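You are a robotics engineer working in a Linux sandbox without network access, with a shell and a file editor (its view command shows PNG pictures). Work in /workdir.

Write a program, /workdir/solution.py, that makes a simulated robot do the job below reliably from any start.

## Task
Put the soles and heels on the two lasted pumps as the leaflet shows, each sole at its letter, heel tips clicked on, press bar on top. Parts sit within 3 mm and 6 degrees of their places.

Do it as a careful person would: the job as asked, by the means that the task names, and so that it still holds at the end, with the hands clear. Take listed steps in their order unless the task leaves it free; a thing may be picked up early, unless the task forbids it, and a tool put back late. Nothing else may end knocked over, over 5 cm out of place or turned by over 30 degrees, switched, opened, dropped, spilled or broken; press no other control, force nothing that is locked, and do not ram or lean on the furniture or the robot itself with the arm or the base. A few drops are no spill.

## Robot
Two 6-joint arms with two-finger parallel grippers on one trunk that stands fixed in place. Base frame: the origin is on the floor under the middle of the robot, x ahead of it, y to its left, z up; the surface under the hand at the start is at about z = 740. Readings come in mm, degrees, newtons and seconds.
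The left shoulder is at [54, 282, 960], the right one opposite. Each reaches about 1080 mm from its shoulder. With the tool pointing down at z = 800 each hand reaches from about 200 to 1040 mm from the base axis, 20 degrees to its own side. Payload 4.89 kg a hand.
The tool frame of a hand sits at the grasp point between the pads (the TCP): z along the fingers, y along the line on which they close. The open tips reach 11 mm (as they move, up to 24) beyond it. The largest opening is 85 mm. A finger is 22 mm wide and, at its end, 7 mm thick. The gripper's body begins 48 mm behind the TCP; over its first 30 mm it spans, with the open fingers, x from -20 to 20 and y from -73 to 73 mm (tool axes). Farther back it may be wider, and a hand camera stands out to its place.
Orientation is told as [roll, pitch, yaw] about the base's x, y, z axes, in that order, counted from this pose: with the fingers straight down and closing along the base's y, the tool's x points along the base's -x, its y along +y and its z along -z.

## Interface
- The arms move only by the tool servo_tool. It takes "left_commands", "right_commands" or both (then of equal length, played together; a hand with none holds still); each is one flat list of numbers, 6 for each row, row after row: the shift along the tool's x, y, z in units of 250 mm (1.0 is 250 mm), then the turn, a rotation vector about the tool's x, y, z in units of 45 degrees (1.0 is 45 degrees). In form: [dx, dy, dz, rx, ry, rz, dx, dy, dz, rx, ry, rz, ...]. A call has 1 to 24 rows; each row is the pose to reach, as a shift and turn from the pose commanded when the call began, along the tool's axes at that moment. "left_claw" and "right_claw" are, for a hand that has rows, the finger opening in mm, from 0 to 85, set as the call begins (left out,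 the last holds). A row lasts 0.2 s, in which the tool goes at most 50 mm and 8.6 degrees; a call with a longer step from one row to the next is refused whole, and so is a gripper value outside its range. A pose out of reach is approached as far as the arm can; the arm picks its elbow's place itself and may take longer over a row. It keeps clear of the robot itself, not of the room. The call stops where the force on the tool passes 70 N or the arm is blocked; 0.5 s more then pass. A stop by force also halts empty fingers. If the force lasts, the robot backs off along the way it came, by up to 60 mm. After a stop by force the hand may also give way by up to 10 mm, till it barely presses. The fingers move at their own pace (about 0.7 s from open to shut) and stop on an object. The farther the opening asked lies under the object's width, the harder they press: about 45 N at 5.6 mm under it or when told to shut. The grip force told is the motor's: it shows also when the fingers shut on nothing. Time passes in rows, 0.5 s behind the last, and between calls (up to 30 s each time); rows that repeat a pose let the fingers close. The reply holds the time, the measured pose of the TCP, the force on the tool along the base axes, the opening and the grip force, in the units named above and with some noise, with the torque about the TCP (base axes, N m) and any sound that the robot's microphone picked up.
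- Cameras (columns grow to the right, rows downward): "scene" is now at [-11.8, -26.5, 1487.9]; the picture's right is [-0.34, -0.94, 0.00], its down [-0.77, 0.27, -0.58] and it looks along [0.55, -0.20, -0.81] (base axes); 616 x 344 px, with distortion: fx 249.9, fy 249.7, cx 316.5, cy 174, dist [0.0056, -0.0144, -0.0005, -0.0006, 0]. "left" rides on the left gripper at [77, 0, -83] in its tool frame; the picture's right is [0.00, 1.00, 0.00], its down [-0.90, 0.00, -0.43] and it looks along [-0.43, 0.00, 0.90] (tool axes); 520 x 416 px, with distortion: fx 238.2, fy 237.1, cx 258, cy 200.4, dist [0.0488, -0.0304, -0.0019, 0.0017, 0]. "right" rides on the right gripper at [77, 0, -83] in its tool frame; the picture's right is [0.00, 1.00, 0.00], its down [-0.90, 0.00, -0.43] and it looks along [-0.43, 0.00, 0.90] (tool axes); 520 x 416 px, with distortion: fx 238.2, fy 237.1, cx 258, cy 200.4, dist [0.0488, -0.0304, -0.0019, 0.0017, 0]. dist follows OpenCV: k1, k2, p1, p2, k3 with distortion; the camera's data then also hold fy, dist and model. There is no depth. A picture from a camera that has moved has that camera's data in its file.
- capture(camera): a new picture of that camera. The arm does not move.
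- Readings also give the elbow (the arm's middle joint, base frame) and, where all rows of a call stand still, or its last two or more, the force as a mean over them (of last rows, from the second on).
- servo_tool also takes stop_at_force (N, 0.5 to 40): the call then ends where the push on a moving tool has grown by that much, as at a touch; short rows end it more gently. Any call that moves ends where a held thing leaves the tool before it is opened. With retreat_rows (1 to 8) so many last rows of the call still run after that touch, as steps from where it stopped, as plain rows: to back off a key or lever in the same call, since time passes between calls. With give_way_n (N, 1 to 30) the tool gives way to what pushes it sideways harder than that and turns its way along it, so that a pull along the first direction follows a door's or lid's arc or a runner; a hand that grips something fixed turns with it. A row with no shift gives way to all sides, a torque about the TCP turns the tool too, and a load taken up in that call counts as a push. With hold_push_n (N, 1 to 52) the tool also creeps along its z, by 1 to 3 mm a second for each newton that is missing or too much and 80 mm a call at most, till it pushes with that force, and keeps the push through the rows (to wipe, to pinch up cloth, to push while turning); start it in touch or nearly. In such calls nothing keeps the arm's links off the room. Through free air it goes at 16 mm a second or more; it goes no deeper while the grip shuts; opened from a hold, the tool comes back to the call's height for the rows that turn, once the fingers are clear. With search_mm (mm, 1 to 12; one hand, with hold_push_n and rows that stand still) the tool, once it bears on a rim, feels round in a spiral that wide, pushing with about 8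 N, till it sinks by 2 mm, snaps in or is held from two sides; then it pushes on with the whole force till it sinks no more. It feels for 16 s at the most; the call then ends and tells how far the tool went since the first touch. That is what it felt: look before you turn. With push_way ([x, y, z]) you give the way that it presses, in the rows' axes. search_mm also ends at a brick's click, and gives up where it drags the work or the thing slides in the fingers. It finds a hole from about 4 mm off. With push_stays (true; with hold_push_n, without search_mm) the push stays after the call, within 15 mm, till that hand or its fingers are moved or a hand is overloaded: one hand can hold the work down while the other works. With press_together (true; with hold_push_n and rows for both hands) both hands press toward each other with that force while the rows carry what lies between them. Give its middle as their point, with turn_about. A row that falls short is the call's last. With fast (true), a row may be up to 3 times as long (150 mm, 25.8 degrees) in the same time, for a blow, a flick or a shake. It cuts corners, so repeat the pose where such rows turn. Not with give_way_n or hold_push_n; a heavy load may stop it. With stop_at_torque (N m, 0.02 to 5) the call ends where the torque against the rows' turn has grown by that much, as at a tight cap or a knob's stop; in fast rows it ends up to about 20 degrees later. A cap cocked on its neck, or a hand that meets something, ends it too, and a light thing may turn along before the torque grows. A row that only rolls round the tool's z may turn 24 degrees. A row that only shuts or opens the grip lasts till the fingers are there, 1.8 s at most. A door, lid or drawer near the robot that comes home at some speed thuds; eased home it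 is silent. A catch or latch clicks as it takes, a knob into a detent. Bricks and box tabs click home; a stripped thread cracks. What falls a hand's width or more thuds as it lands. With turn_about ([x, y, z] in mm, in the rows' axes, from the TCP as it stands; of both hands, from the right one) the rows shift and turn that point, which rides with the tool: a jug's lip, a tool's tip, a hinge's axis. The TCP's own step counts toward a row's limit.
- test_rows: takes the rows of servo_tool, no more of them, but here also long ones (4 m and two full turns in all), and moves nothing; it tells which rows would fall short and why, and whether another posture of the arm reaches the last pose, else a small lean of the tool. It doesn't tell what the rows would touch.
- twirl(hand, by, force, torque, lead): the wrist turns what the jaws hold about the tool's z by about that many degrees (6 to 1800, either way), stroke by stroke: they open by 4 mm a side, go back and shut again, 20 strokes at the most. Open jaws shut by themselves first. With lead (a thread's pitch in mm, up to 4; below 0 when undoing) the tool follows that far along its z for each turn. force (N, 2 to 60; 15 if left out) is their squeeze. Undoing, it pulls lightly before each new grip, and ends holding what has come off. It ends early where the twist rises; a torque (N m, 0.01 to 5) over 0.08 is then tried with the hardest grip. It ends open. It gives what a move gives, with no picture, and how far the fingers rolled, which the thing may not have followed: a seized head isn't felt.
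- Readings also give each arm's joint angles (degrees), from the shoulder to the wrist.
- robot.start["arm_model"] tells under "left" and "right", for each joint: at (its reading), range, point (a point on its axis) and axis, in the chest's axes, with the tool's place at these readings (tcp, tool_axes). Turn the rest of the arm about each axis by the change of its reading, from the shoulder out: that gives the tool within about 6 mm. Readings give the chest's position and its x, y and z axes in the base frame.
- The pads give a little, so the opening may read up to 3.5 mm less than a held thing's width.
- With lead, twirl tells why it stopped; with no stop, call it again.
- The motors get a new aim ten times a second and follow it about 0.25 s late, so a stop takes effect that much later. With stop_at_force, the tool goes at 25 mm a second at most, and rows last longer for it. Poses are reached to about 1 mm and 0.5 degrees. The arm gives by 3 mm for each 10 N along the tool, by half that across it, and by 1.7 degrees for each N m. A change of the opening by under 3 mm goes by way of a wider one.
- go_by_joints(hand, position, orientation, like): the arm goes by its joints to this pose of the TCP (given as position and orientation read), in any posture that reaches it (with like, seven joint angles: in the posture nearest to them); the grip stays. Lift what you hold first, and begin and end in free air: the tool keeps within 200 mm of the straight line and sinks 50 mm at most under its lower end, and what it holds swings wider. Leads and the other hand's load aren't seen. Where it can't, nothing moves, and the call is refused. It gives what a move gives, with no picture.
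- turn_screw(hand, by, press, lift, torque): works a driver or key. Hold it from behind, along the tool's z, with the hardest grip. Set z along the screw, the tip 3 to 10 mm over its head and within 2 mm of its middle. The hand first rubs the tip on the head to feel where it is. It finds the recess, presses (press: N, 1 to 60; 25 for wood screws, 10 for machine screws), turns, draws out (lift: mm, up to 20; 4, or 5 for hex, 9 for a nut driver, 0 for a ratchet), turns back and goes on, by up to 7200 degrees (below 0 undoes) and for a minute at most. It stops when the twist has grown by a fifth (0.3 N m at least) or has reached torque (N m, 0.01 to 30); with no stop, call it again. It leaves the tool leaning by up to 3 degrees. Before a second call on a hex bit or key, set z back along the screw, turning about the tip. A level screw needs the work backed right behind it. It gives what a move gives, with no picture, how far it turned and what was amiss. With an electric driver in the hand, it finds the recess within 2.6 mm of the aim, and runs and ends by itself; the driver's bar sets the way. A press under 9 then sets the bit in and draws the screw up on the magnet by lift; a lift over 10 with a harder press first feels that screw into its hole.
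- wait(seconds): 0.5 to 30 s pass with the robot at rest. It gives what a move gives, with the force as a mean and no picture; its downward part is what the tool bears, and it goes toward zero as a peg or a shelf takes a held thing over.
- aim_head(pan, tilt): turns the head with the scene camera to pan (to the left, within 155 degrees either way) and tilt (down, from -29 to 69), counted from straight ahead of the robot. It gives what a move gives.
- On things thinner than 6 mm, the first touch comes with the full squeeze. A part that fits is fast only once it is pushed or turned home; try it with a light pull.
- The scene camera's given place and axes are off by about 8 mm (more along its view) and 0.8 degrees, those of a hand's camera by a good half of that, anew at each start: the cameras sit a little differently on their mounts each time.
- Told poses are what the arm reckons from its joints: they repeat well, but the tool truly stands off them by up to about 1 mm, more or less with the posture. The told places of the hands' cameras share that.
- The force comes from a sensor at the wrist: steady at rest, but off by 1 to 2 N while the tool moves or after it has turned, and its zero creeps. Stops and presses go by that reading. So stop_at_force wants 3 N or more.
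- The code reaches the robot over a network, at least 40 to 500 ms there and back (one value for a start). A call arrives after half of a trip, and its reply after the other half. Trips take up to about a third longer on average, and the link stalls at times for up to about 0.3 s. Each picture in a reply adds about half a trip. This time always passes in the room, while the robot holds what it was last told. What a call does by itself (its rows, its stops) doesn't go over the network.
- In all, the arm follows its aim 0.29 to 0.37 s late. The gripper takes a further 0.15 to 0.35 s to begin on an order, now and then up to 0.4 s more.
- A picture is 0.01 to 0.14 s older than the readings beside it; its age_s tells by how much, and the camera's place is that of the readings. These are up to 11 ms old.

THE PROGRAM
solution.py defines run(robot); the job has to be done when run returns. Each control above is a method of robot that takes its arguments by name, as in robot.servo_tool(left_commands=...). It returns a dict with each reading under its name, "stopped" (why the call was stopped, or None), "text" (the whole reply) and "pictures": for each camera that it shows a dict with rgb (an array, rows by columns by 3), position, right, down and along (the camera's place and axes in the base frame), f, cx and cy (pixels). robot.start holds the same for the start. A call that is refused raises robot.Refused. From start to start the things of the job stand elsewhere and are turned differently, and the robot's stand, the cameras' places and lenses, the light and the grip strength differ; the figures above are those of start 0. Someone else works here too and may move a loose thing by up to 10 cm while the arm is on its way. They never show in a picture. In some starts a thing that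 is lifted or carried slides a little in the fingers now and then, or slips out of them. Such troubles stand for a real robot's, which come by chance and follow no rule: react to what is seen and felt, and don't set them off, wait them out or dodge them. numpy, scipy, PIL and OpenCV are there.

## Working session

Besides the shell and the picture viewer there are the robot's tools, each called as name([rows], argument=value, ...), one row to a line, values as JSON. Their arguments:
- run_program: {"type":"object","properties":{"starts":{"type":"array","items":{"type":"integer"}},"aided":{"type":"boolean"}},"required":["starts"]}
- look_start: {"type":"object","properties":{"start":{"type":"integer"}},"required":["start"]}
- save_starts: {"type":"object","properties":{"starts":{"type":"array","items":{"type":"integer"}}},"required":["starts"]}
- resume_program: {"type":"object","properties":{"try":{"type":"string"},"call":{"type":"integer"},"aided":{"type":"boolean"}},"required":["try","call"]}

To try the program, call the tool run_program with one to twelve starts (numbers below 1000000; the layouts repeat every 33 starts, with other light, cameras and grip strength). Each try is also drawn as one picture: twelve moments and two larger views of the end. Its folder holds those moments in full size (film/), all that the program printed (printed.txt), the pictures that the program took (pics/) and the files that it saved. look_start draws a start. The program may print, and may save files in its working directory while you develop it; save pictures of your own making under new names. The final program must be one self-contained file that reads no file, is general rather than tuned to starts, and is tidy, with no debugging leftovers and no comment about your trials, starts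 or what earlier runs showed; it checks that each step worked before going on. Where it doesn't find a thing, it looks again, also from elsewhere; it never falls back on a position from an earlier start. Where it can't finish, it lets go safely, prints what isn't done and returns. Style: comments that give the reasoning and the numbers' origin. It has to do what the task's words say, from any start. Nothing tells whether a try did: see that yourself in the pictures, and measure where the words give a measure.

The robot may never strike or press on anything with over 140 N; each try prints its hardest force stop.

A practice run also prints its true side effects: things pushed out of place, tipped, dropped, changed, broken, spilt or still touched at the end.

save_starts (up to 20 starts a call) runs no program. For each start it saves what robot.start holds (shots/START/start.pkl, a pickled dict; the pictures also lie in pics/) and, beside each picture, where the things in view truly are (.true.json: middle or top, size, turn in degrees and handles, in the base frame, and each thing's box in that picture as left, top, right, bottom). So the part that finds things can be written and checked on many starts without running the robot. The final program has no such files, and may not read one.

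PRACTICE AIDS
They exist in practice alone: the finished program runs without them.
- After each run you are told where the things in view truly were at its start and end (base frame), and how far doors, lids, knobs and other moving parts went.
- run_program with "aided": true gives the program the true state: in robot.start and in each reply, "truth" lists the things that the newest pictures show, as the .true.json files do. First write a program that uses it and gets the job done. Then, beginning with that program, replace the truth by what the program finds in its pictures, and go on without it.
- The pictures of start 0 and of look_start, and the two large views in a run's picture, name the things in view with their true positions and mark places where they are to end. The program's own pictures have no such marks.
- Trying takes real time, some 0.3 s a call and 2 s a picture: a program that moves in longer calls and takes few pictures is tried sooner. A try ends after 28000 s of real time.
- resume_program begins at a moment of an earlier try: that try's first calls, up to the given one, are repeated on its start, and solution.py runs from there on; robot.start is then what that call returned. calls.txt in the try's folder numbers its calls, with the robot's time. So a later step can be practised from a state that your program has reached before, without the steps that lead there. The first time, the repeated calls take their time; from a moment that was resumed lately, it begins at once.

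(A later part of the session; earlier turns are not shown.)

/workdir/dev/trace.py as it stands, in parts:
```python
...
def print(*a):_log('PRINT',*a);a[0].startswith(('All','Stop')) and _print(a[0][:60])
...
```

run_program(starts=[378,379,380,381,382,383,384,385,386,387,388,389])

```text
start 378: the program ran to its end; ended at 1217 s after 615 calls; force stops 0; side effects: none; picture: runs/046_start378/film.png
truly, at the start (base frame, mm): steel shank middle [411.0, 155.0, 752.0], turned -138.0 degrees; cork filler middle [679.0, 65.0, 755.0], turned -88.0 degrees; left outsole middle [630.0, -14.0, 774.0], turned -88.0 degrees; grip pad middle [756.0, 67.0, 756.0], turned -88.0 degrees; heel block middle [556.0, 230.0, 748.0], turned 92.0 degrees; heel trim middle [583.0, 139.0, 756.0], turned -88.0 degrees; heel lift middle [655.0, 176.0, 752.0], turned -52.0 degrees; steel shank middle [563.0, -564.0, 758.0], turned 178.0 degrees; cork filler middle [693.0, -509.0, 755.0], turned -90.0 degrees; right outsole middle [642.0, -432.0, 774.0], turned -90.0 degrees; grip pad middle [771.0, -509.0, 756.0], turned -90.0 degrees; heel block middle [379.0, -464.0, 748.0], turned 98.0 degrees; heel trim middle [601.0, -587.0, 756.0], turned -90.0 degrees; heel lift middle [910.0, -622.0, 746.0], turned 43.0 degrees; press bar middle [351.0, -202.0, 758.0], turned -121.0 degrees; heel tip middle [751.0, 145.0, 758.0], turned -88.0 degrees
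truly, at the end (base frame, mm): steel shank middle [637.0, -165.0, 850.0], turned -91.0 degrees; left outsole middle [682.0, -158.0, 855.0], turned -91.0 degrees; grip pad middle [750.0, -160.0, 876.0], turned -91.0 degrees; heel block middle [587.0, -164.0, 846.0], turned -90.0 degrees; heel trim middle [587.0, -164.0, 856.0], turned -90.0 degrees; heel lift middle [586.0, -164.0, 864.0], turned -90.0 degrees; right outsole middle [682.0, -283.0, 855.0], turned -90.0 degrees; grip pad middle [749.0, -283.0, 876.0], turned -90.0 degrees; heel block middle [586.0, -276.0, 846.0], turned -90.0 degrees; heel trim middle [587.0, -276.0, 856.0], turned -89.0 degrees; heel lift middle [587.0, -276.0, 864.0], turned -90.0 degrees; press bar middle [750.0, -221.0, 897.0], turned 90.0 degrees; heel tip middle [587.0, -164.0, 874.0], turned -89.0 degrees; heel tip middle [587.0, -276.0, 874.0], turned -90.0 degrees; black polish tin middle [513.0, 385.0, 751.0], turned -90.0 degrees
All parts are on.

start 379: the program ran to its end; ended at 1316 s after 652 calls; force stops 0; side effects: none; picture: runs/046_start379/film.png
truly, at the start (base frame, mm): steel shank middle [699.0, 26.0, 758.0], turned -105.0 degrees; cork filler middle [744.0, -26.0, 755.0], turned -103.0 degrees; left outsole middle [741.0, -168.0, 755.0], turned -71.0 degrees; grip pad middle [820.0, -44.0, 756.0], turned -103.0 degrees; heel block middle [460.0, 74.0, 748.0], turned -126.0 degrees; heel trim middle [672.0, 71.0, 756.0], turned -103.0 degrees; heel lift middle [434.0, -64.0, 746.0], turned -14.0 degrees; steel shank middle [514.0, -624.0, 753.0], turned -118.0 degrees; cork filler middle [760.0, -625.0, 755.0], turned -98.0 degrees; right outsole middle [720.0, -541.0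, 774.0], turned -98.0 degrees; grip pad middle [838.0, -635.0, 756.0], turned -98.0 degrees; heel block middle [354.0, -725.0, 748.0], turned 163.0 degrees; heel trim middle [658.0, -689.0, 756.0], turned -98.0 degrees; heel lift middle [760.0, -731.0, 752.0], turned 176.0 degrees; press bar middle [413.0, -328.0, 758.0], turned 74.0 degrees; heel tip middle [836.0, 33.0, 758.0], turned -103.0 degrees
truly, at the end (base frame, mm): left outsole middle [682.0, -256.0, 855.0], turned -90.0 degrees; grip pad middle [751.0, -256.0, 876.0], turned -90.0 degrees; heel block middle [587.0, -263.0, 846.0], turned -90.0 degrees; heel trim middle [586.0, -263.0, 856.0], turned -90.0 degrees; heel lift middle [587.0, -264.0, 864.0], turned -90.0 degrees; right outsole middle [682.0, -382.0, 855.0], turned -90.0 degrees; grip pad middle [751.0, -381.0, 876.0], turned -90.0 degrees; heel block middle [587.0, -376.0, 846.0], turned -90.0 degrees; heel trim middle [587.0, -376.0, 856.0], turned -90.0 degrees; heel lift middle [587.0, -376.0, 864.0], turned -89.0 degrees; press bar middle [751.0, -321.0, 897.0], turned 90.0 degrees; heel tip middle [587.0, -264.0, 874.0], turned -91.0 degrees; heel tip middle [587.0, -376.0, 874.0], turned -90.0 degrees
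right outsole on pump R: the right outsole is not to be made out in the fingers
All parts are on.

start 380: the program ran to its end; ended at 1494 s after 650 calls; force stops 0; side effects: none; picture: runs/046_start380/film.png
truly, at the start (base frame, mm): steel shank middle [424.0, 43.0, 752.0], turned -176.0 degrees; cork filler middle [777.0, 113.0, 755.0], turned -89.0 degrees; left outsole middle [728.0, 35.0, 774.0], turned -89.0 degrees; grip pad middle [855.0, 115.0, 756.0], turned -89.0 degrees; heel block middle [307.0, 86.0, 748.0], turned -16.0 degrees; heel trim middle [683.0, 189.0, 756.0], turned -89.0 degrees; heel lift middle [480.0, 192.0, 746.0], turned 78.0 degrees; steel shank middle [627.0, -591.0, 758.0], turned 147.0 degrees; cork filler middle [653.0, -543.0, 758.0], turned -90.0 degrees; right outsole middle [606.0, -460.0, 774.0], turned -93.0 degrees; grip pad middle [731.0, -543.0, 756.0], turned -93.0 degrees; heel block middle [430.0, -626.0, 753.0], turned 15.0 degrees; heel trim middle [558.0, -613.0, 756.0], turned -93.0 degrees; heel lift middle [773.0, -448.0, 751.0], turned 84.0 degrees; press bar middle [385.0, -170.0, 758.0], turned 65.0 degrees; heel tip middle [851.0, 193.0, 758.0], turned -89.0 degrees
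truly, at the end (base frame, mm): left outsole middle [682.0, -157.0, 855.0], turned -90.0 degrees; grip pad middle [750.0, -157.0, 876.0], turned -90.0 degrees; heel block middle [586.0, -164.0, 846.0], turned -90.0 degrees; heel trim middle [587.0, -165.0, 856.0], turned -90.0 degrees; heel lift middle [587.0, -164.0, 864.0], turned -90.0 degrees; right outsole middle [682.0, -283.0, 855.0], turned -90.0 degrees; grip pad middle [751.0, -283.0, 876.0], turned -89.0 degrees; heel block middle [586.0, -276.0, 846.0], turned -90.0 degrees; heel trim middle [587.0, -276.0, 856.0], turned -91.0 degrees; heel lift middle [587.0, -276.0, 864.0], turned -90.0 degrees; press bar middle [751.0, -220.0, 897.0], turned -90.0 degrees; heel tip middle [587.0, -164.0, 874.0], turned -90.0 degrees; heel tip middle [587.0, -276.0, 874.0], turned -91.0 degrees; black polish tin middle [513.0, 385.0, 751.0], turned -90.0 degrees; parts board middle [604.0, -533.0, 765.0], turned -93.0 degrees
All parts are on.

start 381: the program ran to its end; ended at 1280 s after 686 calls; force stops 0; side effects: none; picture: runs/046_start381/film.png
truly, at the start (base frame, mm): steel shank middle [580.0, 23.0, 758.0], turned -100.0 degrees; cork filler middle [767.0, -43.0, 755.0], turned -90.0 degrees; left outsole middle [559.0, -137.0, 758.0], turned 96.0 degrees; grip pad middle [845.0, -43.0, 756.0], turned -90.0 degrees; heel block middle [458.0, 98.0, 748.0], turned 156.0 degrees; heel trim middle [674.0, 35.0, 756.0], turned -90.0 degrees; heel lift middle [350.0, -63.0, 746.0], turned -169.0 degrees; steel shank middle [651.0, -701.0, 762.0], turned 53.0 degrees; cork filler middle [693.0, -609.0, 755.0], turned -90.0 degrees; right outsole middle [406.0, -354.0, 748.0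], turned 1.0 degrees; grip pad middle [771.0, -609.0, 756.0], turned -90.0 degrees; heel block middle [396.0, -556.0, 748.0], turned -28.0 degrees; heel trim middle [601.0, -687.0, 756.0], turned -90.0 degrees; heel lift middle [888.0, -695.0, 746.0], turned 166.0 degrees; press bar middle [482.0, -335.0, 758.0], turned -93.0 degrees; heel tip middle [842.0, 35.0, 758.0], turned -90.0 degrees
truly, at the end (base frame, mm): left outsole middle [682.0, -257.0, 855.0], turned -90.0 degrees; grip pad middle [750.0, -257.0, 876.0], turned -88.0 degrees; heel block middle [586.0, -264.0, 846.0], turned -90.0 degrees; heel trim middle [587.0, -264.0, 856.0], turned -89.0 degrees; heel lift middle [587.0, -264.0, 864.0], turned -90.0 degrees; right outsole middle [682.0, -383.0, 855.0], turned -90.0 degrees; grip pad middle [751.0, -383.0, 876.0], turned -91.0 degrees; heel block middle [587.0, -376.0, 846.0], turned -90.0 degrees; heel trim middle [587.0, -376.0, 856.0], turned -90.0 degrees; heel lift middle [587.0, -376.0, 864.0], turned -90.0 degrees; press bar middle [750.0, -321.0, 897.0], turned -90.0 degrees; heel tip middle [587.0, -264.0, 874.0], turned -90.0 degrees; heel tip middle [587.0, -376.0, 874.0], turned -90.0 degrees
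heel trim on pump R: the heel trim is not where it was seen
heel trim on pump R: the heel trim is not where it was seen
All parts are on.

start 382: the program ran to its end; ended at 1457 s after 666 calls; force stops 0; side effects: none; picture: runs/046_start382/film.png
truly, at the start (base frame, mm): steel shank middle [677.0, 147.0, 770.0], turned -9.0 degrees; cork filler middle [764.0, 62.0, 755.0], turned -100.0 degrees; left outsole middle [701.0, -5.0, 774.0], turned -100.0 degrees; grip pad middle [841.0, 48.0, 756.0], turned -100.0 degrees; heel block middle [771.0, 136.0, 754.0], turned -80.0 degrees; heel trim middle [687.0, 155.0, 756.0], turned -100.0 degrees; heel lift middle [413.0, 55.0, 746.0], turned 15.0 degrees; steel shank middle [530.0, -598.0, 758.0], turned 10.0 degrees; cork filler middle [683.0, -496.0, 755.0], turned -91.0 degrees; right outsole middle [633.0, -419.0, 774.0], turned -91.0 degrees; grip pad middle [761.0, -497.0, 756.0], turned -91.0 degrees; heel block middle [389.0, -338.0, 748.0], turned -150.0 degrees; heel trim middle [590.0, -573.0, 756.0], turned -91.0 degrees; heel lift middle [672.0, -670.0, 746.0], turned 100.0 degrees; press bar middle [376.0, -184.0, 758.0], turned -38.0 degrees; heel tip middle [853.0, 125.0, 758.0], turned -100.0 degrees
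truly, at the end (base frame, mm): left outsole middle [682.0, -157.0, 855.0], turned -90.0 degrees; grip pad middle [749.0, -156.0, 876.0], turned -89.0 degrees; heel block middle [587.0, -164.0, 846.0], turned -89.0 degrees; heel trim middle [587.0, -276.0, 856.0], turned -91.0 degrees; heel lift middle [587.0, -164.0, 864.0], turned -90.0 degrees; right outsole middle [682.0, -284.0, 855.0], turned -90.0 degrees; grip pad middle [751.0, -283.0, 876.0], turned -91.0 degrees; heel block middle [586.0, -276.0, 846.0], turned -90.0 degrees; heel trim middle [586.0, -164.0, 856.0], turned -90.0 degrees; heel lift middle [587.0, -277.0, 864.0], turned -90.0 degrees; press bar middle [751.0, -221.0, 897.0], turned 90.0 degrees; heel tip middle [587.0, -164.0, 874.0], turned -90.0 degrees; heel tip middle [587.0, -276.0, 874.0], turned -90.0 degrees; black polish tin middle [513.0, 385.0, 751.0], turned -90.0 degrees
heel block on pump R: the heel block is not at its place
All parts are on.

start 383: the program ran to its end; ended at 1392 s after 776 calls; force stops 0; side effects: none; picture: runs/046_start383/film.png
truly, at the start (base frame, mm): steel shank middle [484.0, 25.0, 752.0], turned -95.0 degrees; cork filler middle [694.0, -132.0, 755.0], turned -90.0 degrees; left outsole middle [602.0, -166.0, 767.0], turned -86.0 degrees; grip pad middle [772.0, -132.0, 756.0], turned -90.0 degrees; heel block middle [390.0, -235.0, 748.0], turned -55.0 degrees; heel trim middle [602.0, -54.0, 756.0], turned -90.0 degrees; heel lift middle [486.0, -30.0, 752.0], turned -174.0 degrees; steel shank middle [663.0, -702.0, 772.0], turned -90.0 degrees; cork filler middle [788.0, -701.0, 755.0], turned -90.0 degrees; right outsole middle [593.0, -610.0, 750.0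], turned -93.0 degrees; grip pad middle [866.0, -700.0, 756.0], turned -90.0 degrees; heel block middle [602.0, -835.0, 752.0], turned 86.0 degrees; heel trim middle [696.0, -779.0, 756.0], turned -90.0 degrees; heel lift middle [801.0, -854.0, 746.0], turned -176.0 degrees; press bar middle [368.0, -418.0, 758.0], turned 138.0 degrees; heel tip middle [770.0, -54.0, 758.0], turned -90.0 degrees
truly, at the end (base frame, mm): steel shank middle [637.0, -364.0, 850.0], turned -90.0 degrees; left outsole middle [682.0, -357.0, 855.0], turned -90.0 degrees; grip pad middle [751.0, -359.0, 876.0], turned -91.0 degrees; heel block middle [586.0, -364.0, 846.0], turned -90.0 degrees; heel trim middle [587.0, -364.0, 856.0], turned -89.0 degrees; heel lift middle [587.0, -364.0, 864.0], turned -90.0 degrees; right outsole middle [682.0, -483.0, 855.0], turned -90.0 degrees; grip pad middle [750.0, -482.0, 876.0], turned -90.0 degrees; heel block middle [587.0, -476.0, 846.0], turned -90.0 degrees; heel trim middle [586.0, -476.0, 856.0], turned -89.0 degrees; heel lift middle [587.0, -476.0, 864.0], turned -90.0 degrees; press bar middle [751.0, -421.0, 897.0], turned 90.0 degrees; heel tip middle [587.0, -364.0, 874.0], turned -89.0 degrees; heel tip middle [587.0, -476.0, 874.0], turned -90.0 degrees
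All parts are on.

start 384: the program ran to its end; ended at 1252 s after 632 calls; force stops 0; side effects: none; picture: runs/046_start384/film.png
truly, at the start (base frame, mm): steel shank middle [551.0, -279.0, 762.0], turned 158.0 degrees; cork filler middle [693.0, 69.0, 755.0], turned -90.0 degrees; left outsole middle [642.0, -8.0, 774.0], turned -90.0 degrees; grip pad middle [771.0, 69.0, 756.0], turned -90.0 degrees; heel block middle [368.0, 3.0, 748.0], turned -11.0 degrees; heel trim middle [601.0, 147.0, 756.0], turned -90.0 degrees; heel lift middle [622.0, 228.0, 746.0], turned -145.0 degrees; steel shank middle [490.0, -679.0, 752.0], turned 96.0 degrees; cork filler middle [788.0, -513.0, 755.0], turned -88.0 degrees; right outsole middle [395.0, -176.0, 748.0], turned -11.0 degrees; grip pad middle [866.0, -510.0, 756.0], turned -88.0 degrees; heel block middle [455.0, -470.0, 748.0], turned -89.0 degrees; heel trim middle [699.0, -594.0, 756.0], turned -88.0 degrees; heel lift middle [633.0, -479.0, 752.0], turned 122.0 degrees; press bar middle [481.0, -220.0, 758.0], turned -90.0 degrees; heel tip middle [769.0, 147.0, 758.0], turned -90.0 degrees
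truly, at the end (base frame, mm): left outsole middle [682.0, -157.0, 855.0], turned -90.0 degrees; grip pad middle [751.0, -158.0, 876.0], turned -90.0 degrees; heel block middle [586.0, -164.0, 846.0], turned -90.0 degrees; heel trim middle [586.0, -164.0, 856.0], turned -90.0 degrees; heel lift middle [587.0, -164.0, 864.0], turned -90.0 degrees; right outsole middle [682.0, -283.0, 855.0], turned -90.0 degrees; grip pad middle [750.0, -283.0, 876.0], turned -91.0 degrees; heel block middle [586.0, -276.0, 846.0], turned -90.0 degrees; heel trim middle [587.0, -276.0, 856.0], turned -90.0 degrees; heel lift middle [587.0, -276.0, 864.0], turned -90.0 degrees; press bar middle [750.0, -220.0, 897.0], turned -90.0 degrees; heel tip middle [587.0, -164.0, 874.0], turned -91.0 degrees; heel tip middle [587.0, -276.0, 874.0], turned -90.0 degrees; black polish tin middle [513.0, 385.0, 751.0], turned -90.0 degrees
All parts are on.

start 385: the program ran to its end; ended at 1170 s after 607 calls; force stops 0; side effects: none; picture: runs/046_start385/film.png
truly, at the start (base frame, mm): steel shank middle [579.0, 60.0, 772.0], turned -91.0 degrees; cork filler middle [705.0, 57.0, 755.0], turned -91.0 degrees; left outsole middle [652.0, -19.0, 774.0], turned -91.0 degrees; grip pad middle [783.0, 55.0, 756.0], turned -91.0 degrees; heel block middle [372.0, 39.0, 748.0], turned -22.0 degrees; heel trim middle [614.0, 137.0, 756.0], turned -91.0 degrees; heel lift middle [593.0, 234.0, 746.0], turned 148.0 degrees; steel shank middle [600.0, -630.0, 758.0], turned -149.0 degrees; cork filler middle [739.0, -552.0, 755.0], turned -93.0 degrees; right outsole middle [692.0, -472.0, 774.0], turned -93.0 degrees; grip pad middle [817.0, -556.0, 756.0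], turned -93.0 degrees; heel block middle [423.0, -482.0, 748.0], turned 22.0 degrees; heel trim middle [642.0, -624.0, 756.0], turned -93.0 degrees; heel lift middle [418.0, -590.0, 746.0], turned 42.0 degrees; press bar middle [350.0, -271.0, 758.0], turned -65.0 degrees; heel tip middle [782.0, 133.0, 758.0], turned -91.0 degrees
truly, at the end (base frame, mm): left outsole middle [682.0, -157.0, 855.0], turned -90.0 degrees; grip pad middle [751.0, -157.0, 876.0], turned -90.0 degrees; heel block middle [586.0, -164.0, 846.0], turned -90.0 degrees; heel trim middle [587.0, -164.0, 856.0], turned -90.0 degrees; heel lift middle [587.0, -164.0, 864.0], turned -90.0 degrees; right outsole middle [682.0, -282.0, 855.0], turned -90.0 degrees; grip pad middle [750.0, -282.0, 876.0], turned -89.0 degrees; heel block middle [586.0, -275.0, 846.0], turned -90.0 degrees; heel trim middle [586.0, -276.0, 856.0], turned -89.0 degrees; heel lift middle [586.0, -275.0, 864.0], turned -90.0 degrees; press bar middle [751.0, -220.0, 897.0], turned -90.0 degrees; heel tip middle [587.0, -164.0, 874.0], turned -90.0 degrees; heel tip middle [587.0, -276.0, 874.0], turned -90.0 degrees; black polish tin middle [513.0, 385.0, 751.0], turned -90.0 degrees
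All parts are on.

start 386: the program ran to its end; ended at 1514 s after 757 calls; force stops 0; side effects: none; picture: runs/046_start386/film.png
truly, at the start (base frame, mm): steel shank middle [459.0, 222.0, 752.0], turned -171.0 degrees; cork filler middle [693.0, 119.0, 755.0], turned -90.0 degrees; left outsole middle [610.0, 86.0, 773.0], turned -52.0 degrees; grip pad middle [771.0, 119.0, 756.0], turned -90.0 degrees; heel block middle [375.0, 40.0, 748.0], turned -108.0 degrees; heel trim middle [601.0, 197.0, 756.0], turned -90.0 degrees; heel lift middle [601.0, 284.0, 746.0], turned 27.0 degrees; steel shank middle [749.0, -311.0, 752.0], turned -87.0 degrees; cork filler middle [684.0, -448.0, 755.0], turned -89.0 degrees; right outsole middle [420.0, -358.0, 753.0], turned 89.0 degrees; grip pad middle [762.0, -447.0, 756.0], turned -89.0 degrees; heel block middle [517.0, -577.0, 753.0], turned 134.0 degrees; heel trim middle [592.0, -527.0, 756.0], turned -89.0 degrees; heel lift middle [624.0, -608.0, 746.0], turned 52.0 degrees; press bar middle [354.0, -145.0, 758.0], turned 45.0 degrees; heel tip middle [769.0, 197.0, 758.0], turned -90.0 degrees
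truly, at the end (base frame, mm): left outsole middle [682.0, -106.0, 855.0], turned -90.0 degrees; grip pad middle [751.0, -108.0, 876.0], turned -90.0 degrees; heel block middle [587.0, -114.0, 846.0], turned -91.0 degrees; heel trim middle [587.0, -114.0, 856.0], turned -90.0 degrees; heel lift middle [587.0, -114.0, 864.0], turned -91.0 degrees; right outsole middle [682.0, -232.0, 855.0], turned -90.0 degrees; grip pad middle [750.0, -232.0, 876.0], turned -92.0 degrees; heel block middle [586.0, -226.0, 846.0], turned -90.0 degrees; heel trim middle [587.0, -226.0, 856.0], turned -89.0 degrees; heel lift middle [587.0, -226.0, 864.0], turned -89.0 degrees; press bar middle [751.0, -170.0, 897.0], turned 90.0 degrees; heel tip middle [587.0, -114.0, 874.0], turned -90.0 degrees; heel tip middle [587.0, -226.0, 874.0], turned -90.0 degrees; black polish tin middle [513.0, 435.0, 751.0], turned -90.0 degrees
steel shank on pump R: the steel shank is not where it was seen
All parts are on.

start 387: the program ran to its end; ended at 1186 s after 660 calls; force stops 0; side effects: none; picture: runs/046_start387/film.png
truly, at the start (base frame, mm): steel shank middle [541.0, 126.0, 758.0], turned -153.0 degrees; cork filler middle [701.0, 64.0, 755.0], turned -91.0 degrees; left outsole middle [411.0, -63.0, 748.0], turned 67.0 degrees; grip pad middle [779.0, 64.0, 756.0], turned -91.0 degrees; heel block middle [424.0, 153.0, 748.0], turned 156.0 degrees; heel trim middle [609.0, 143.0, 756.0], turned -91.0 degrees; heel lift middle [888.0, 80.0, 746.0], turned 90.0 degrees; steel shank middle [403.0, -381.0, 752.0], turned -55.0 degrees; cork filler middle [697.0, -494.0, 755.0], turned -90.0 degrees; right outsole middle [646.0, -417.0, 774.0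], turned -90.0 degrees; grip pad middle [775.0, -493.0, 756.0], turned -90.0 degrees; heel block middle [412.0, -493.0, 748.0], turned 69.0 degrees; heel trim middle [605.0, -572.0, 756.0], turned -90.0 degrees; heel lift middle [627.0, -656.0, 746.0], turned -101.0 degrees; press bar middle [369.0, -286.0, 758.0], turned -7.0 degrees; heel tip middle [777.0, 142.0, 758.0], turned -91.0 degrees
truly, at the end (base frame, mm): left outsole middle [682.0, -157.0, 855.0], turned -90.0 degrees; grip pad middle [751.0, -158.0, 876.0], turned -90.0 degrees; heel block middle [587.0, -164.0, 846.0], turned -90.0 degrees; heel trim middle [587.0, -164.0, 856.0], turned -90.0 degrees; heel lift middle [587.0, -165.0, 864.0], turned -90.0 degrees; right outsole middle [682.0, -283.0, 855.0], turned -90.0 degrees; grip pad middle [750.0, -282.0, 876.0], turned -90.0 degrees; heel block middle [587.0, -276.0, 846.0], turned -89.0 degrees; heel trim middle [587.0, -276.0, 856.0], turned -89.0 degrees; heel lift middle [587.0, -276.0, 864.0], turned -90.0 degrees; press bar middle [751.0, -219.0, 897.0], turned 90.0 degrees; heel tip middle [587.0, -164.0, 874.0], turned -89.0 degrees; heel tip middle [587.0, -276.0, 874.0], turned -91.0 degrees; black polish tin middle [513.0, 385.0, 751.0], turned -90.0 degrees
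heel lift on pump L: the heel lift seems to have been moved
heel lift on pump L: the heel lift is not where it was seen
All parts are on.

start 388: the program ran to its end; ended at 1079 s after 613 calls; force stops 0; side effects: none; picture: runs/046_start388/film.png
truly, at the start (base frame, mm): steel shank middle [509.0, 38.0, 758.0], turned 88.0 degrees; cork filler middle [694.0, 16.0, 755.0], turned -91.0 degrees; left outsole middle [521.0, -151.0, 758.0], turned -4.0 degrees; grip pad middle [772.0, 16.0, 756.0], turned -91.0 degrees; heel block middle [933.0, 76.0, 748.0], turned 138.0 degrees; heel trim middle [602.0, 95.0, 756.0], turned -91.0 degrees; heel lift middle [570.0, 179.0, 746.0], turned -179.0 degrees; steel shank middle [467.0, -543.0, 753.0], turned -109.0 degrees; cork filler middle [725.0, -547.0, 755.0], turned -88.0 degrees; right outsole middle [672.0, -471.0, 774.0], turned -88.0 degrees; grip pad middle [803.0, -544.0, 756.0], turned -88.0 degrees; heel block middle [345.0, -649.0, 748.0], turned -86.0 degrees; heel trim middle [635.0, -628.0, 756.0], turned -88.0 degrees; heel lift middle [731.0, -702.0, 746.0], turned 85.0 degrees; press bar middle [389.0, -191.0, 758.0], turned 100.0 degrees; heel tip middle [770.0, 94.0, 758.0], turned -91.0 degrees
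truly, at the end (base frame, mm): left outsole middle [682.0, -207.0, 855.0], turned -90.0 degrees; grip pad middle [751.0, -207.0, 876.0], turned -91.0 degrees; heel block middle [587.0, -214.0, 846.0], turned -91.0 degrees; heel trim middle [587.0, -214.0, 856.0], turned -90.0 degrees; heel lift middle [587.0, -214.0, 864.0], turned -90.0 degrees; right outsole middle [682.0, -334.0, 855.0], turned -90.0 degrees; grip pad middle [749.0, -334.0, 876.0], turned -90.0 degrees; heel block middle [586.0, -327.0, 846.0], turned -90.0 degrees; heel trim middle [586.0, -326.0, 856.0], turned -90.0 degrees; heel lift middle [587.0, -326.0, 864.0], turned -90.0 degrees; press bar middle [750.0, -270.0, 897.0], turned -90.0 degrees; heel tip middle [587.0, -214.0, 874.0], turned -90.0 degrees; heel tip middle [587.0, -326.0, 874.0], turned -88.0 degrees
All parts are on.

start 389: the program ran to its end; ended at 1166 s after 666 calls; force stops 0; side effects: none; picture: runs/046_start389/film.png
truly, at the start (base frame, mm): steel shank middle [516.0, 68.0, 760.0], turned -131.0 degrees; cork filler middle [720.0, 91.0, 755.0], turned -101.0 degrees; left outsole middle [404.0, -171.0, 748.0], turned 178.0 degrees; grip pad middle [797.0, 76.0, 756.0], turned -101.0 degrees; heel block middle [521.0, 209.0, 753.0], turned -125.0 degrees; heel trim middle [644.0, 184.0, 756.0], turned -101.0 degrees; heel lift middle [786.0, -7.0, 752.0], turned -32.0 degrees; steel shank middle [415.0, -489.0, 752.0], turned 179.0 degrees; cork filler middle [695.0, -502.0, 755.0], turned -90.0 degrees; right outsole middle [645.0, -425.0, 774.0], turned -90.0 degrees; grip pad middle [773.0, -503.0, 756.0], turned -90.0 degrees; heel block middle [678.0, -577.0, 754.0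], turned 24.0 degrees; heel trim middle [602.0, -580.0, 756.0], turned -90.0 degrees; heel lift middle [678.0, -663.0, 746.0], turned -2.0 degrees; press bar middle [483.0, -204.0, 758.0], turned -88.0 degrees; heel tip middle [809.0, 153.0, 758.0], turned -101.0 degrees
truly, at the end (base frame, mm): left outsole middle [682.0, -157.0, 855.0], turned -90.0 degrees; grip pad middle [750.0, -159.0, 876.0], turned -91.0 degrees; heel block middle [586.0, -164.0, 846.0], turned -90.0 degrees; heel trim middle [587.0, -163.0, 856.0], turned -90.0 degrees; heel lift middle [587.0, -164.0, 864.0], turned -90.0 degrees; right outsole middle [682.0, -283.0, 855.0], turned -90.0 degrees; grip pad middle [750.0, -282.0, 876.0], turned -90.0 degrees; heel block middle [587.0, -275.0, 846.0], turned -90.0 degrees; heel trim middle [587.0, -275.0, 856.0], turned -90.0 degrees; heel lift middle [587.0, -276.0, 864.0], turned -90.0 degrees; press bar middle [750.0, -220.0, 897.0], turned 90.0 degrees; heel tip middle [587.0, -164.0, 874.0], turned -89.0 degrees; heel tip middle [587.0, -276.0, 874.0], turned -90.0 degrees; black polish tin middle [513.0, 385.0, 751.0], turned -90.0 degrees
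All parts are on.
```

```bash
cd /workdir && cmp solution.py dev/clean_046.py && cat dev/f3.py && OMP_NUM_THREADS=1 timeout 500 python dev/f3.py 046 378:-220 379:-320 380:-220 381:-320 382:-220 383:-420 384:-220 385:-220 386:-170 387:-220 388:-270 389:-220
```

```text
"""Plan views of each shoe's bottom, from the last picture that shows shank and cork uncovered; 3 mm band drawn."""
import sys,glob,json,cv2,numpy as np
sys.path.insert(0,'dev');import sol as S
run=sys.argv[1];Js=dict(a.split(':') for a in sys.argv[2:])
K=2.3
xs=np.arange(-35,222,1/K);ys=np.arange(-35,35,1/K)
X,Y=np.meshgrid(xs,ys[::-1])
def proj(c,P):
    v=P-np.array(c['position']);R=np.array([c['right'],c['down'],c['along']]);q=v@R.T
    z=np.maximum(q[...,2],1);a,b=q[...,0]/z,q[...,1]/z;k1,k2,p1,p2,k3=c['dist'];r=np.minimum(a*a+b*b,2.5);g=1+k1*r+k2*r*r
    fx=c.get('f',c.get('fx'))
    return c['cx']+fx*(a*g+2*p1*a*b+p2*(r+2*a*a)),c['cy']+c['fy']*(b*g+p1*(r+2*b*b)+2*p2*a*b),q[...,2]
rows=[]
for s,J in Js.items():
    row=[]
    for side in(1,-1):
        o=np.array([587,float(J)+side*56,835.]);best=None
        for f in sorted(glob.glob(f'runs/{run}_start{s}/pics/*t.json')):
            n=int(f.split('/')[-1].split('_')[0])
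            c=json.load(open(f))
            T=o+np.array([[163,side*6.3,36],[0,18,0],[0,-18,0],[60,15,S.arch(60)],[60,-15,S.arch(60)],[120,side*25,34],[60,0,S.arch(60)]])
            u,v,z=proj(c,T)
            if z.max()>290 or z.min()<60 or u.min()<5 or u.max()>515 or v.min()<5 or v.max()>330:continue
            im=cv2.imread(f[:-4]+'png');px=cv2.blur(im,(3,3))[v.astype(int),u.astype(int)].astype(float)
            red=px[:,2]/(px[:,1]+3)
            if (red[1:6]>1.9).all() and px[0,2]>px[0,0]*1.6:best=(n,c,im)
        t=np.zeros(X.shape+(3,),np.uint8)
        if best:
            n,c,im=best;u,v,z=proj(c,o+np.stack([X,Y+side*4,S.arch(X)],-1))
            t=cv2.remap(im,np.float32(u),np.float32(v),cv2.INTER_CUBIC)
        cv2.putText(t,f"{s}{'LR'[side<0]} #{best and best[0]}",(3,14),0,.5,(0,255,0),1);row.append(t)
    rows.append(np.hstack(row))
for i in range(0,len(rows),6):cv2.imwrite(f'dev/sheet_f3_{i//6}.png',np.vstack(rows[i:i+6]))
```

View /workdir/dev/sheet_f3_0.png

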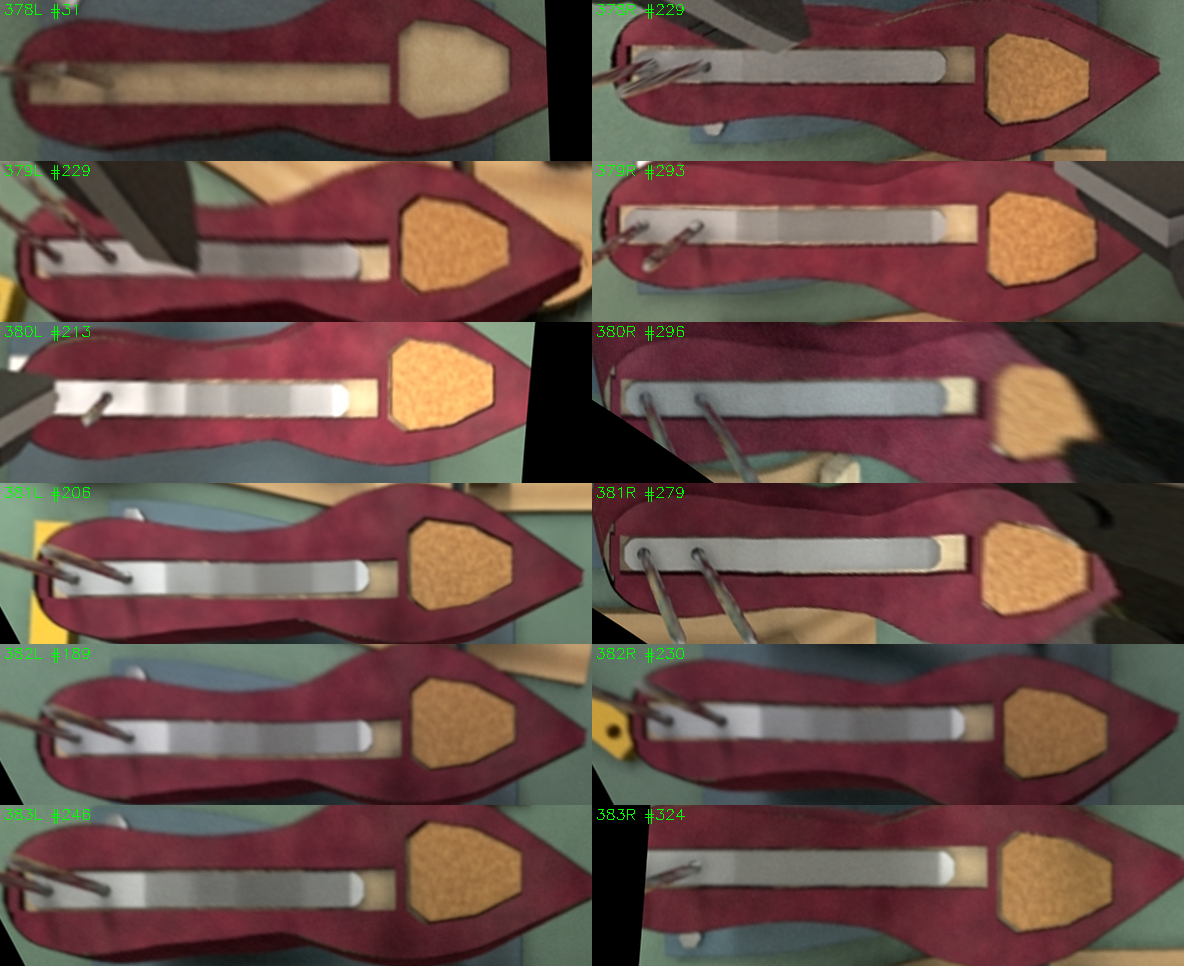

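View /workdir/dev/sheet_f3_1.png

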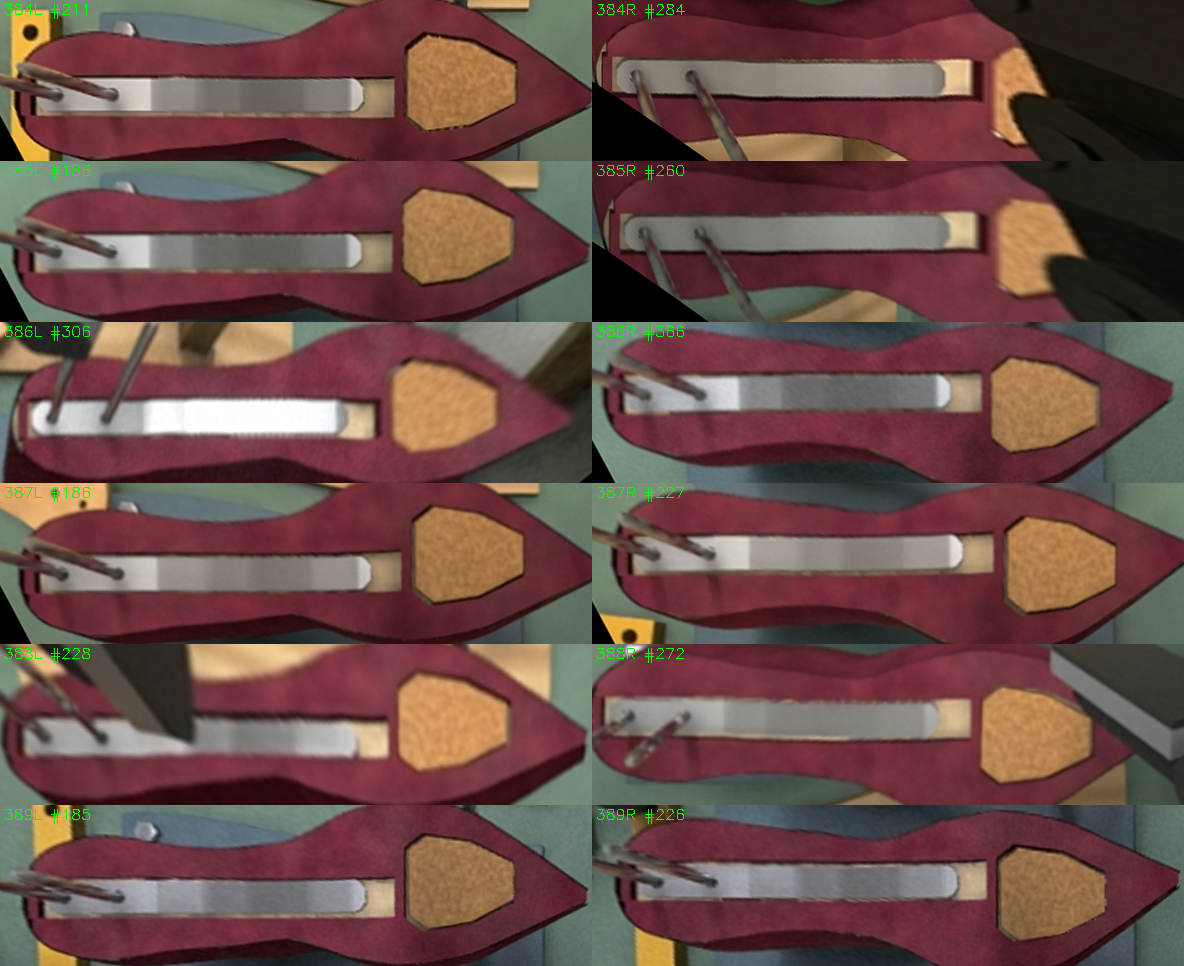

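```bash
cd /workdir && cat > dev/m9.py <<'E'
import sys,glob,cv2,numpy as np
"""m9.py out run:a:b ... contact sheet of a run's pictures"""
ims=[]
for a in sys.argv[2:]:
    d,lo,hi=a.split(':')
    for f in sorted(glob.glob(f'runs/{d}/pics/*t.png'),key=lambda f:int(f.split('/')[-1].split('_')[0])):
        n=int(f.split('/')[-1].split('_')[0])
        if int(lo)<=n<=int(hi):
            im=cv2.resize(cv2.imread(f),(260,208),interpolation=cv2.INTER_AREA);cv2.putText(im,f'{d[-3:]} {n}',(3,14),0,.5,(0,255,255),1);ims.append(im)
print(len(ims));ims+=[ims[0]*0]*(-len(ims)%6)
cv2.imwrite(sys.argv[1],np.vstack([np.hstack(ims[i:i+6]) for i in range(0,len(ims),6)]))
E
python dev/m9.py dev/a.png 046_start378:145:200 046_start379:252:312; python dev/m9.py dev/b.png 046_start382:370:470; head -3 runs/046_start382/calls.txt
```

```text
22
27
1 10.5 s servo_tool
2 15.0 s servo_tool
3 15.4 s capture
```

View /workdir/dev/a.png

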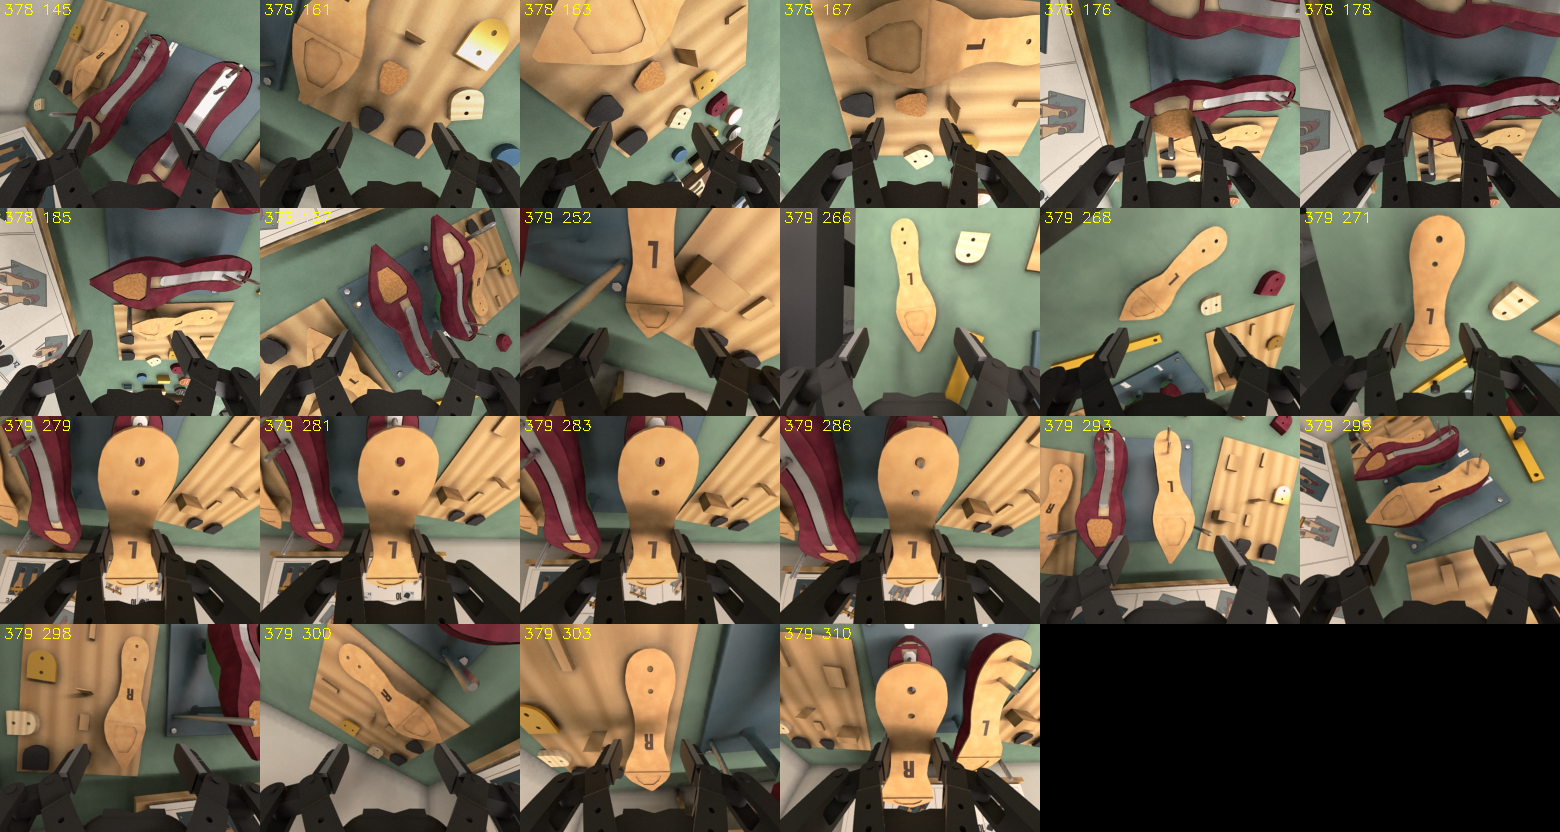

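View /workdir/dev/b.png

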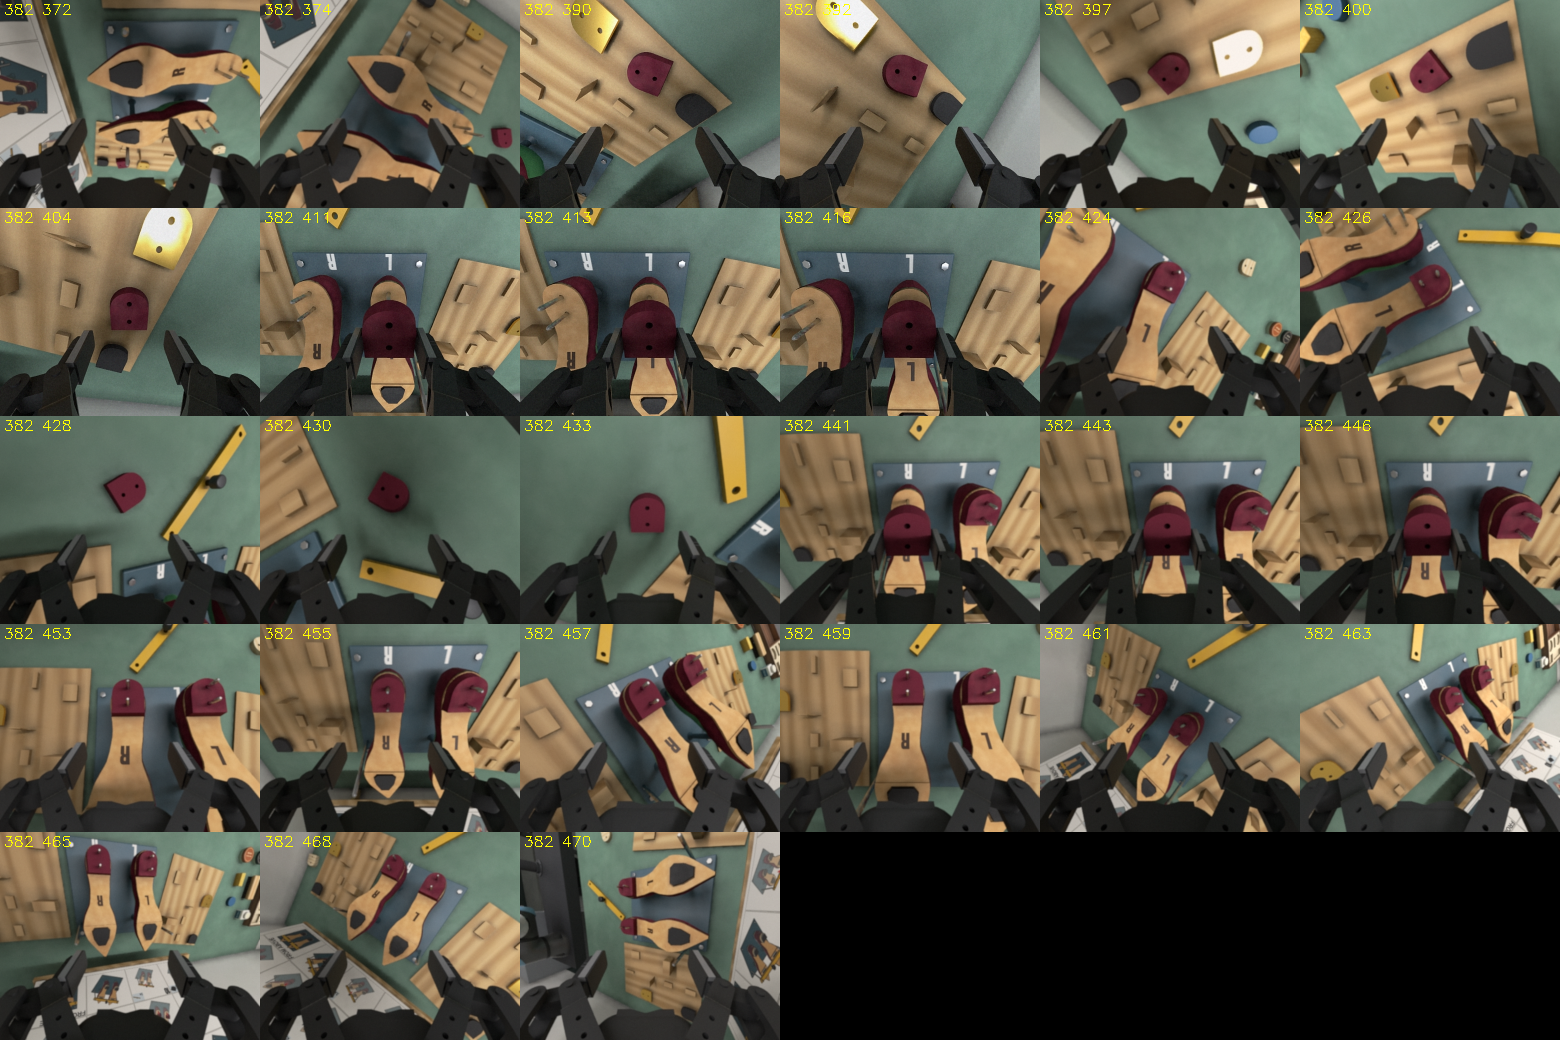

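```bash
cd /workdir && python dev/m9.py dev/a.png 046_start382:471:530 046_start379:310:352
```

```text
27
```

View /workdir/dev/a.png

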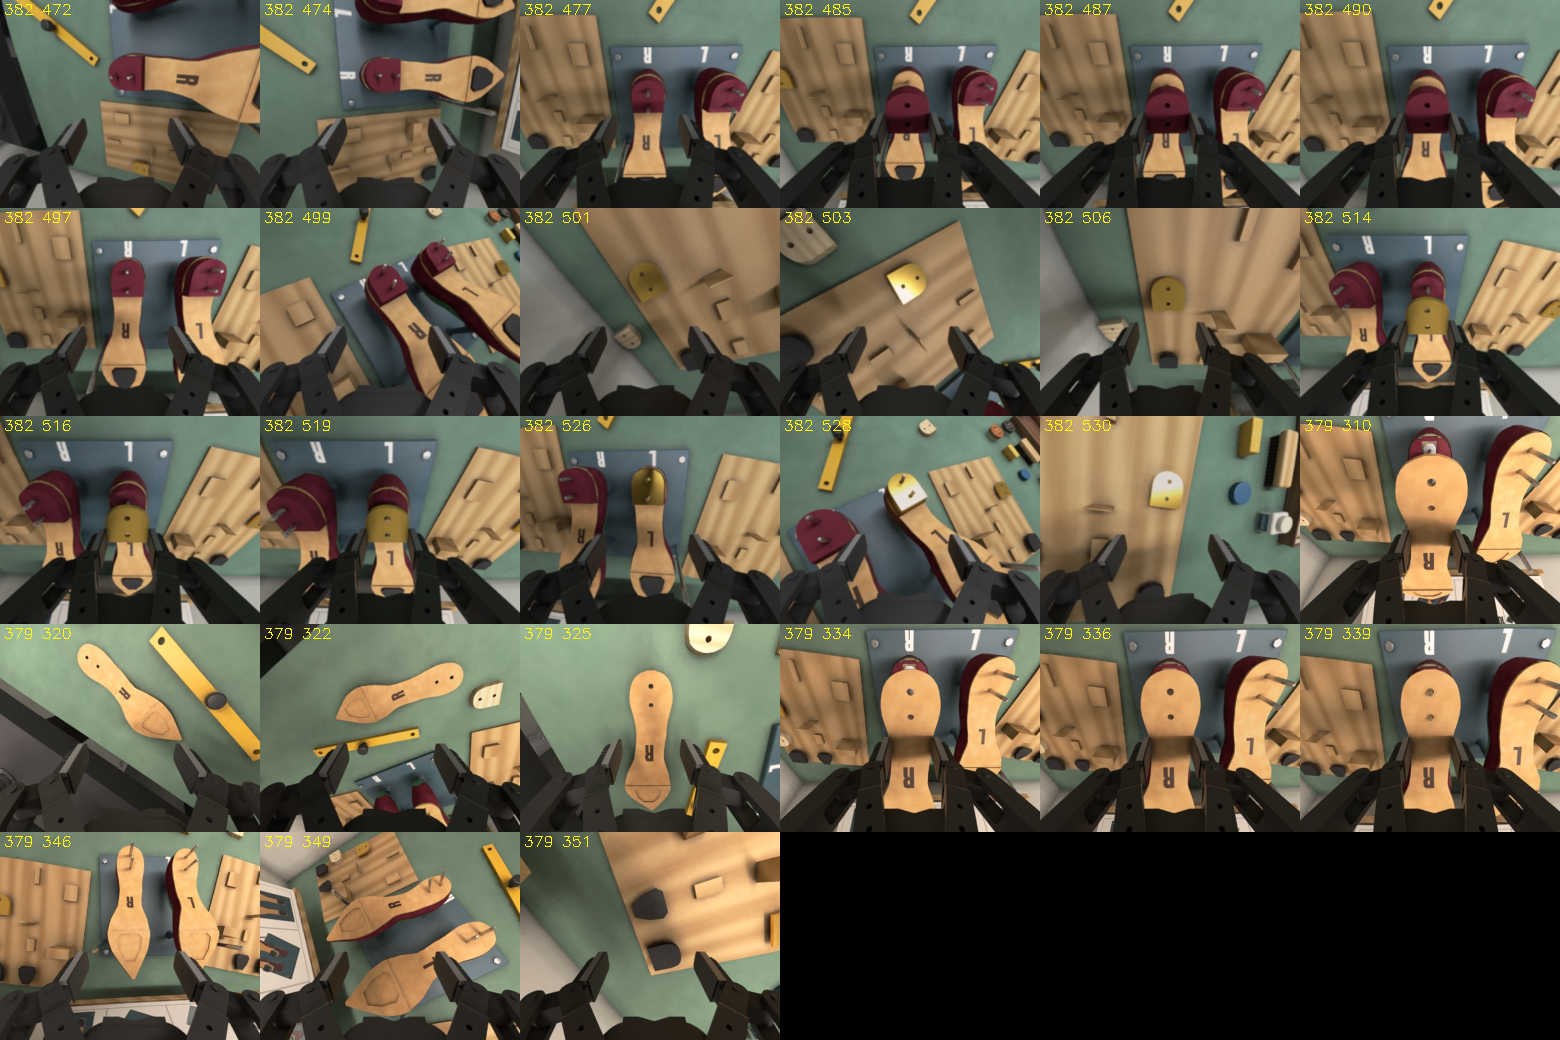

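```bash
cd /workdir && cmp solution.py dev/clean_046.py
```

```text
(no output)
```

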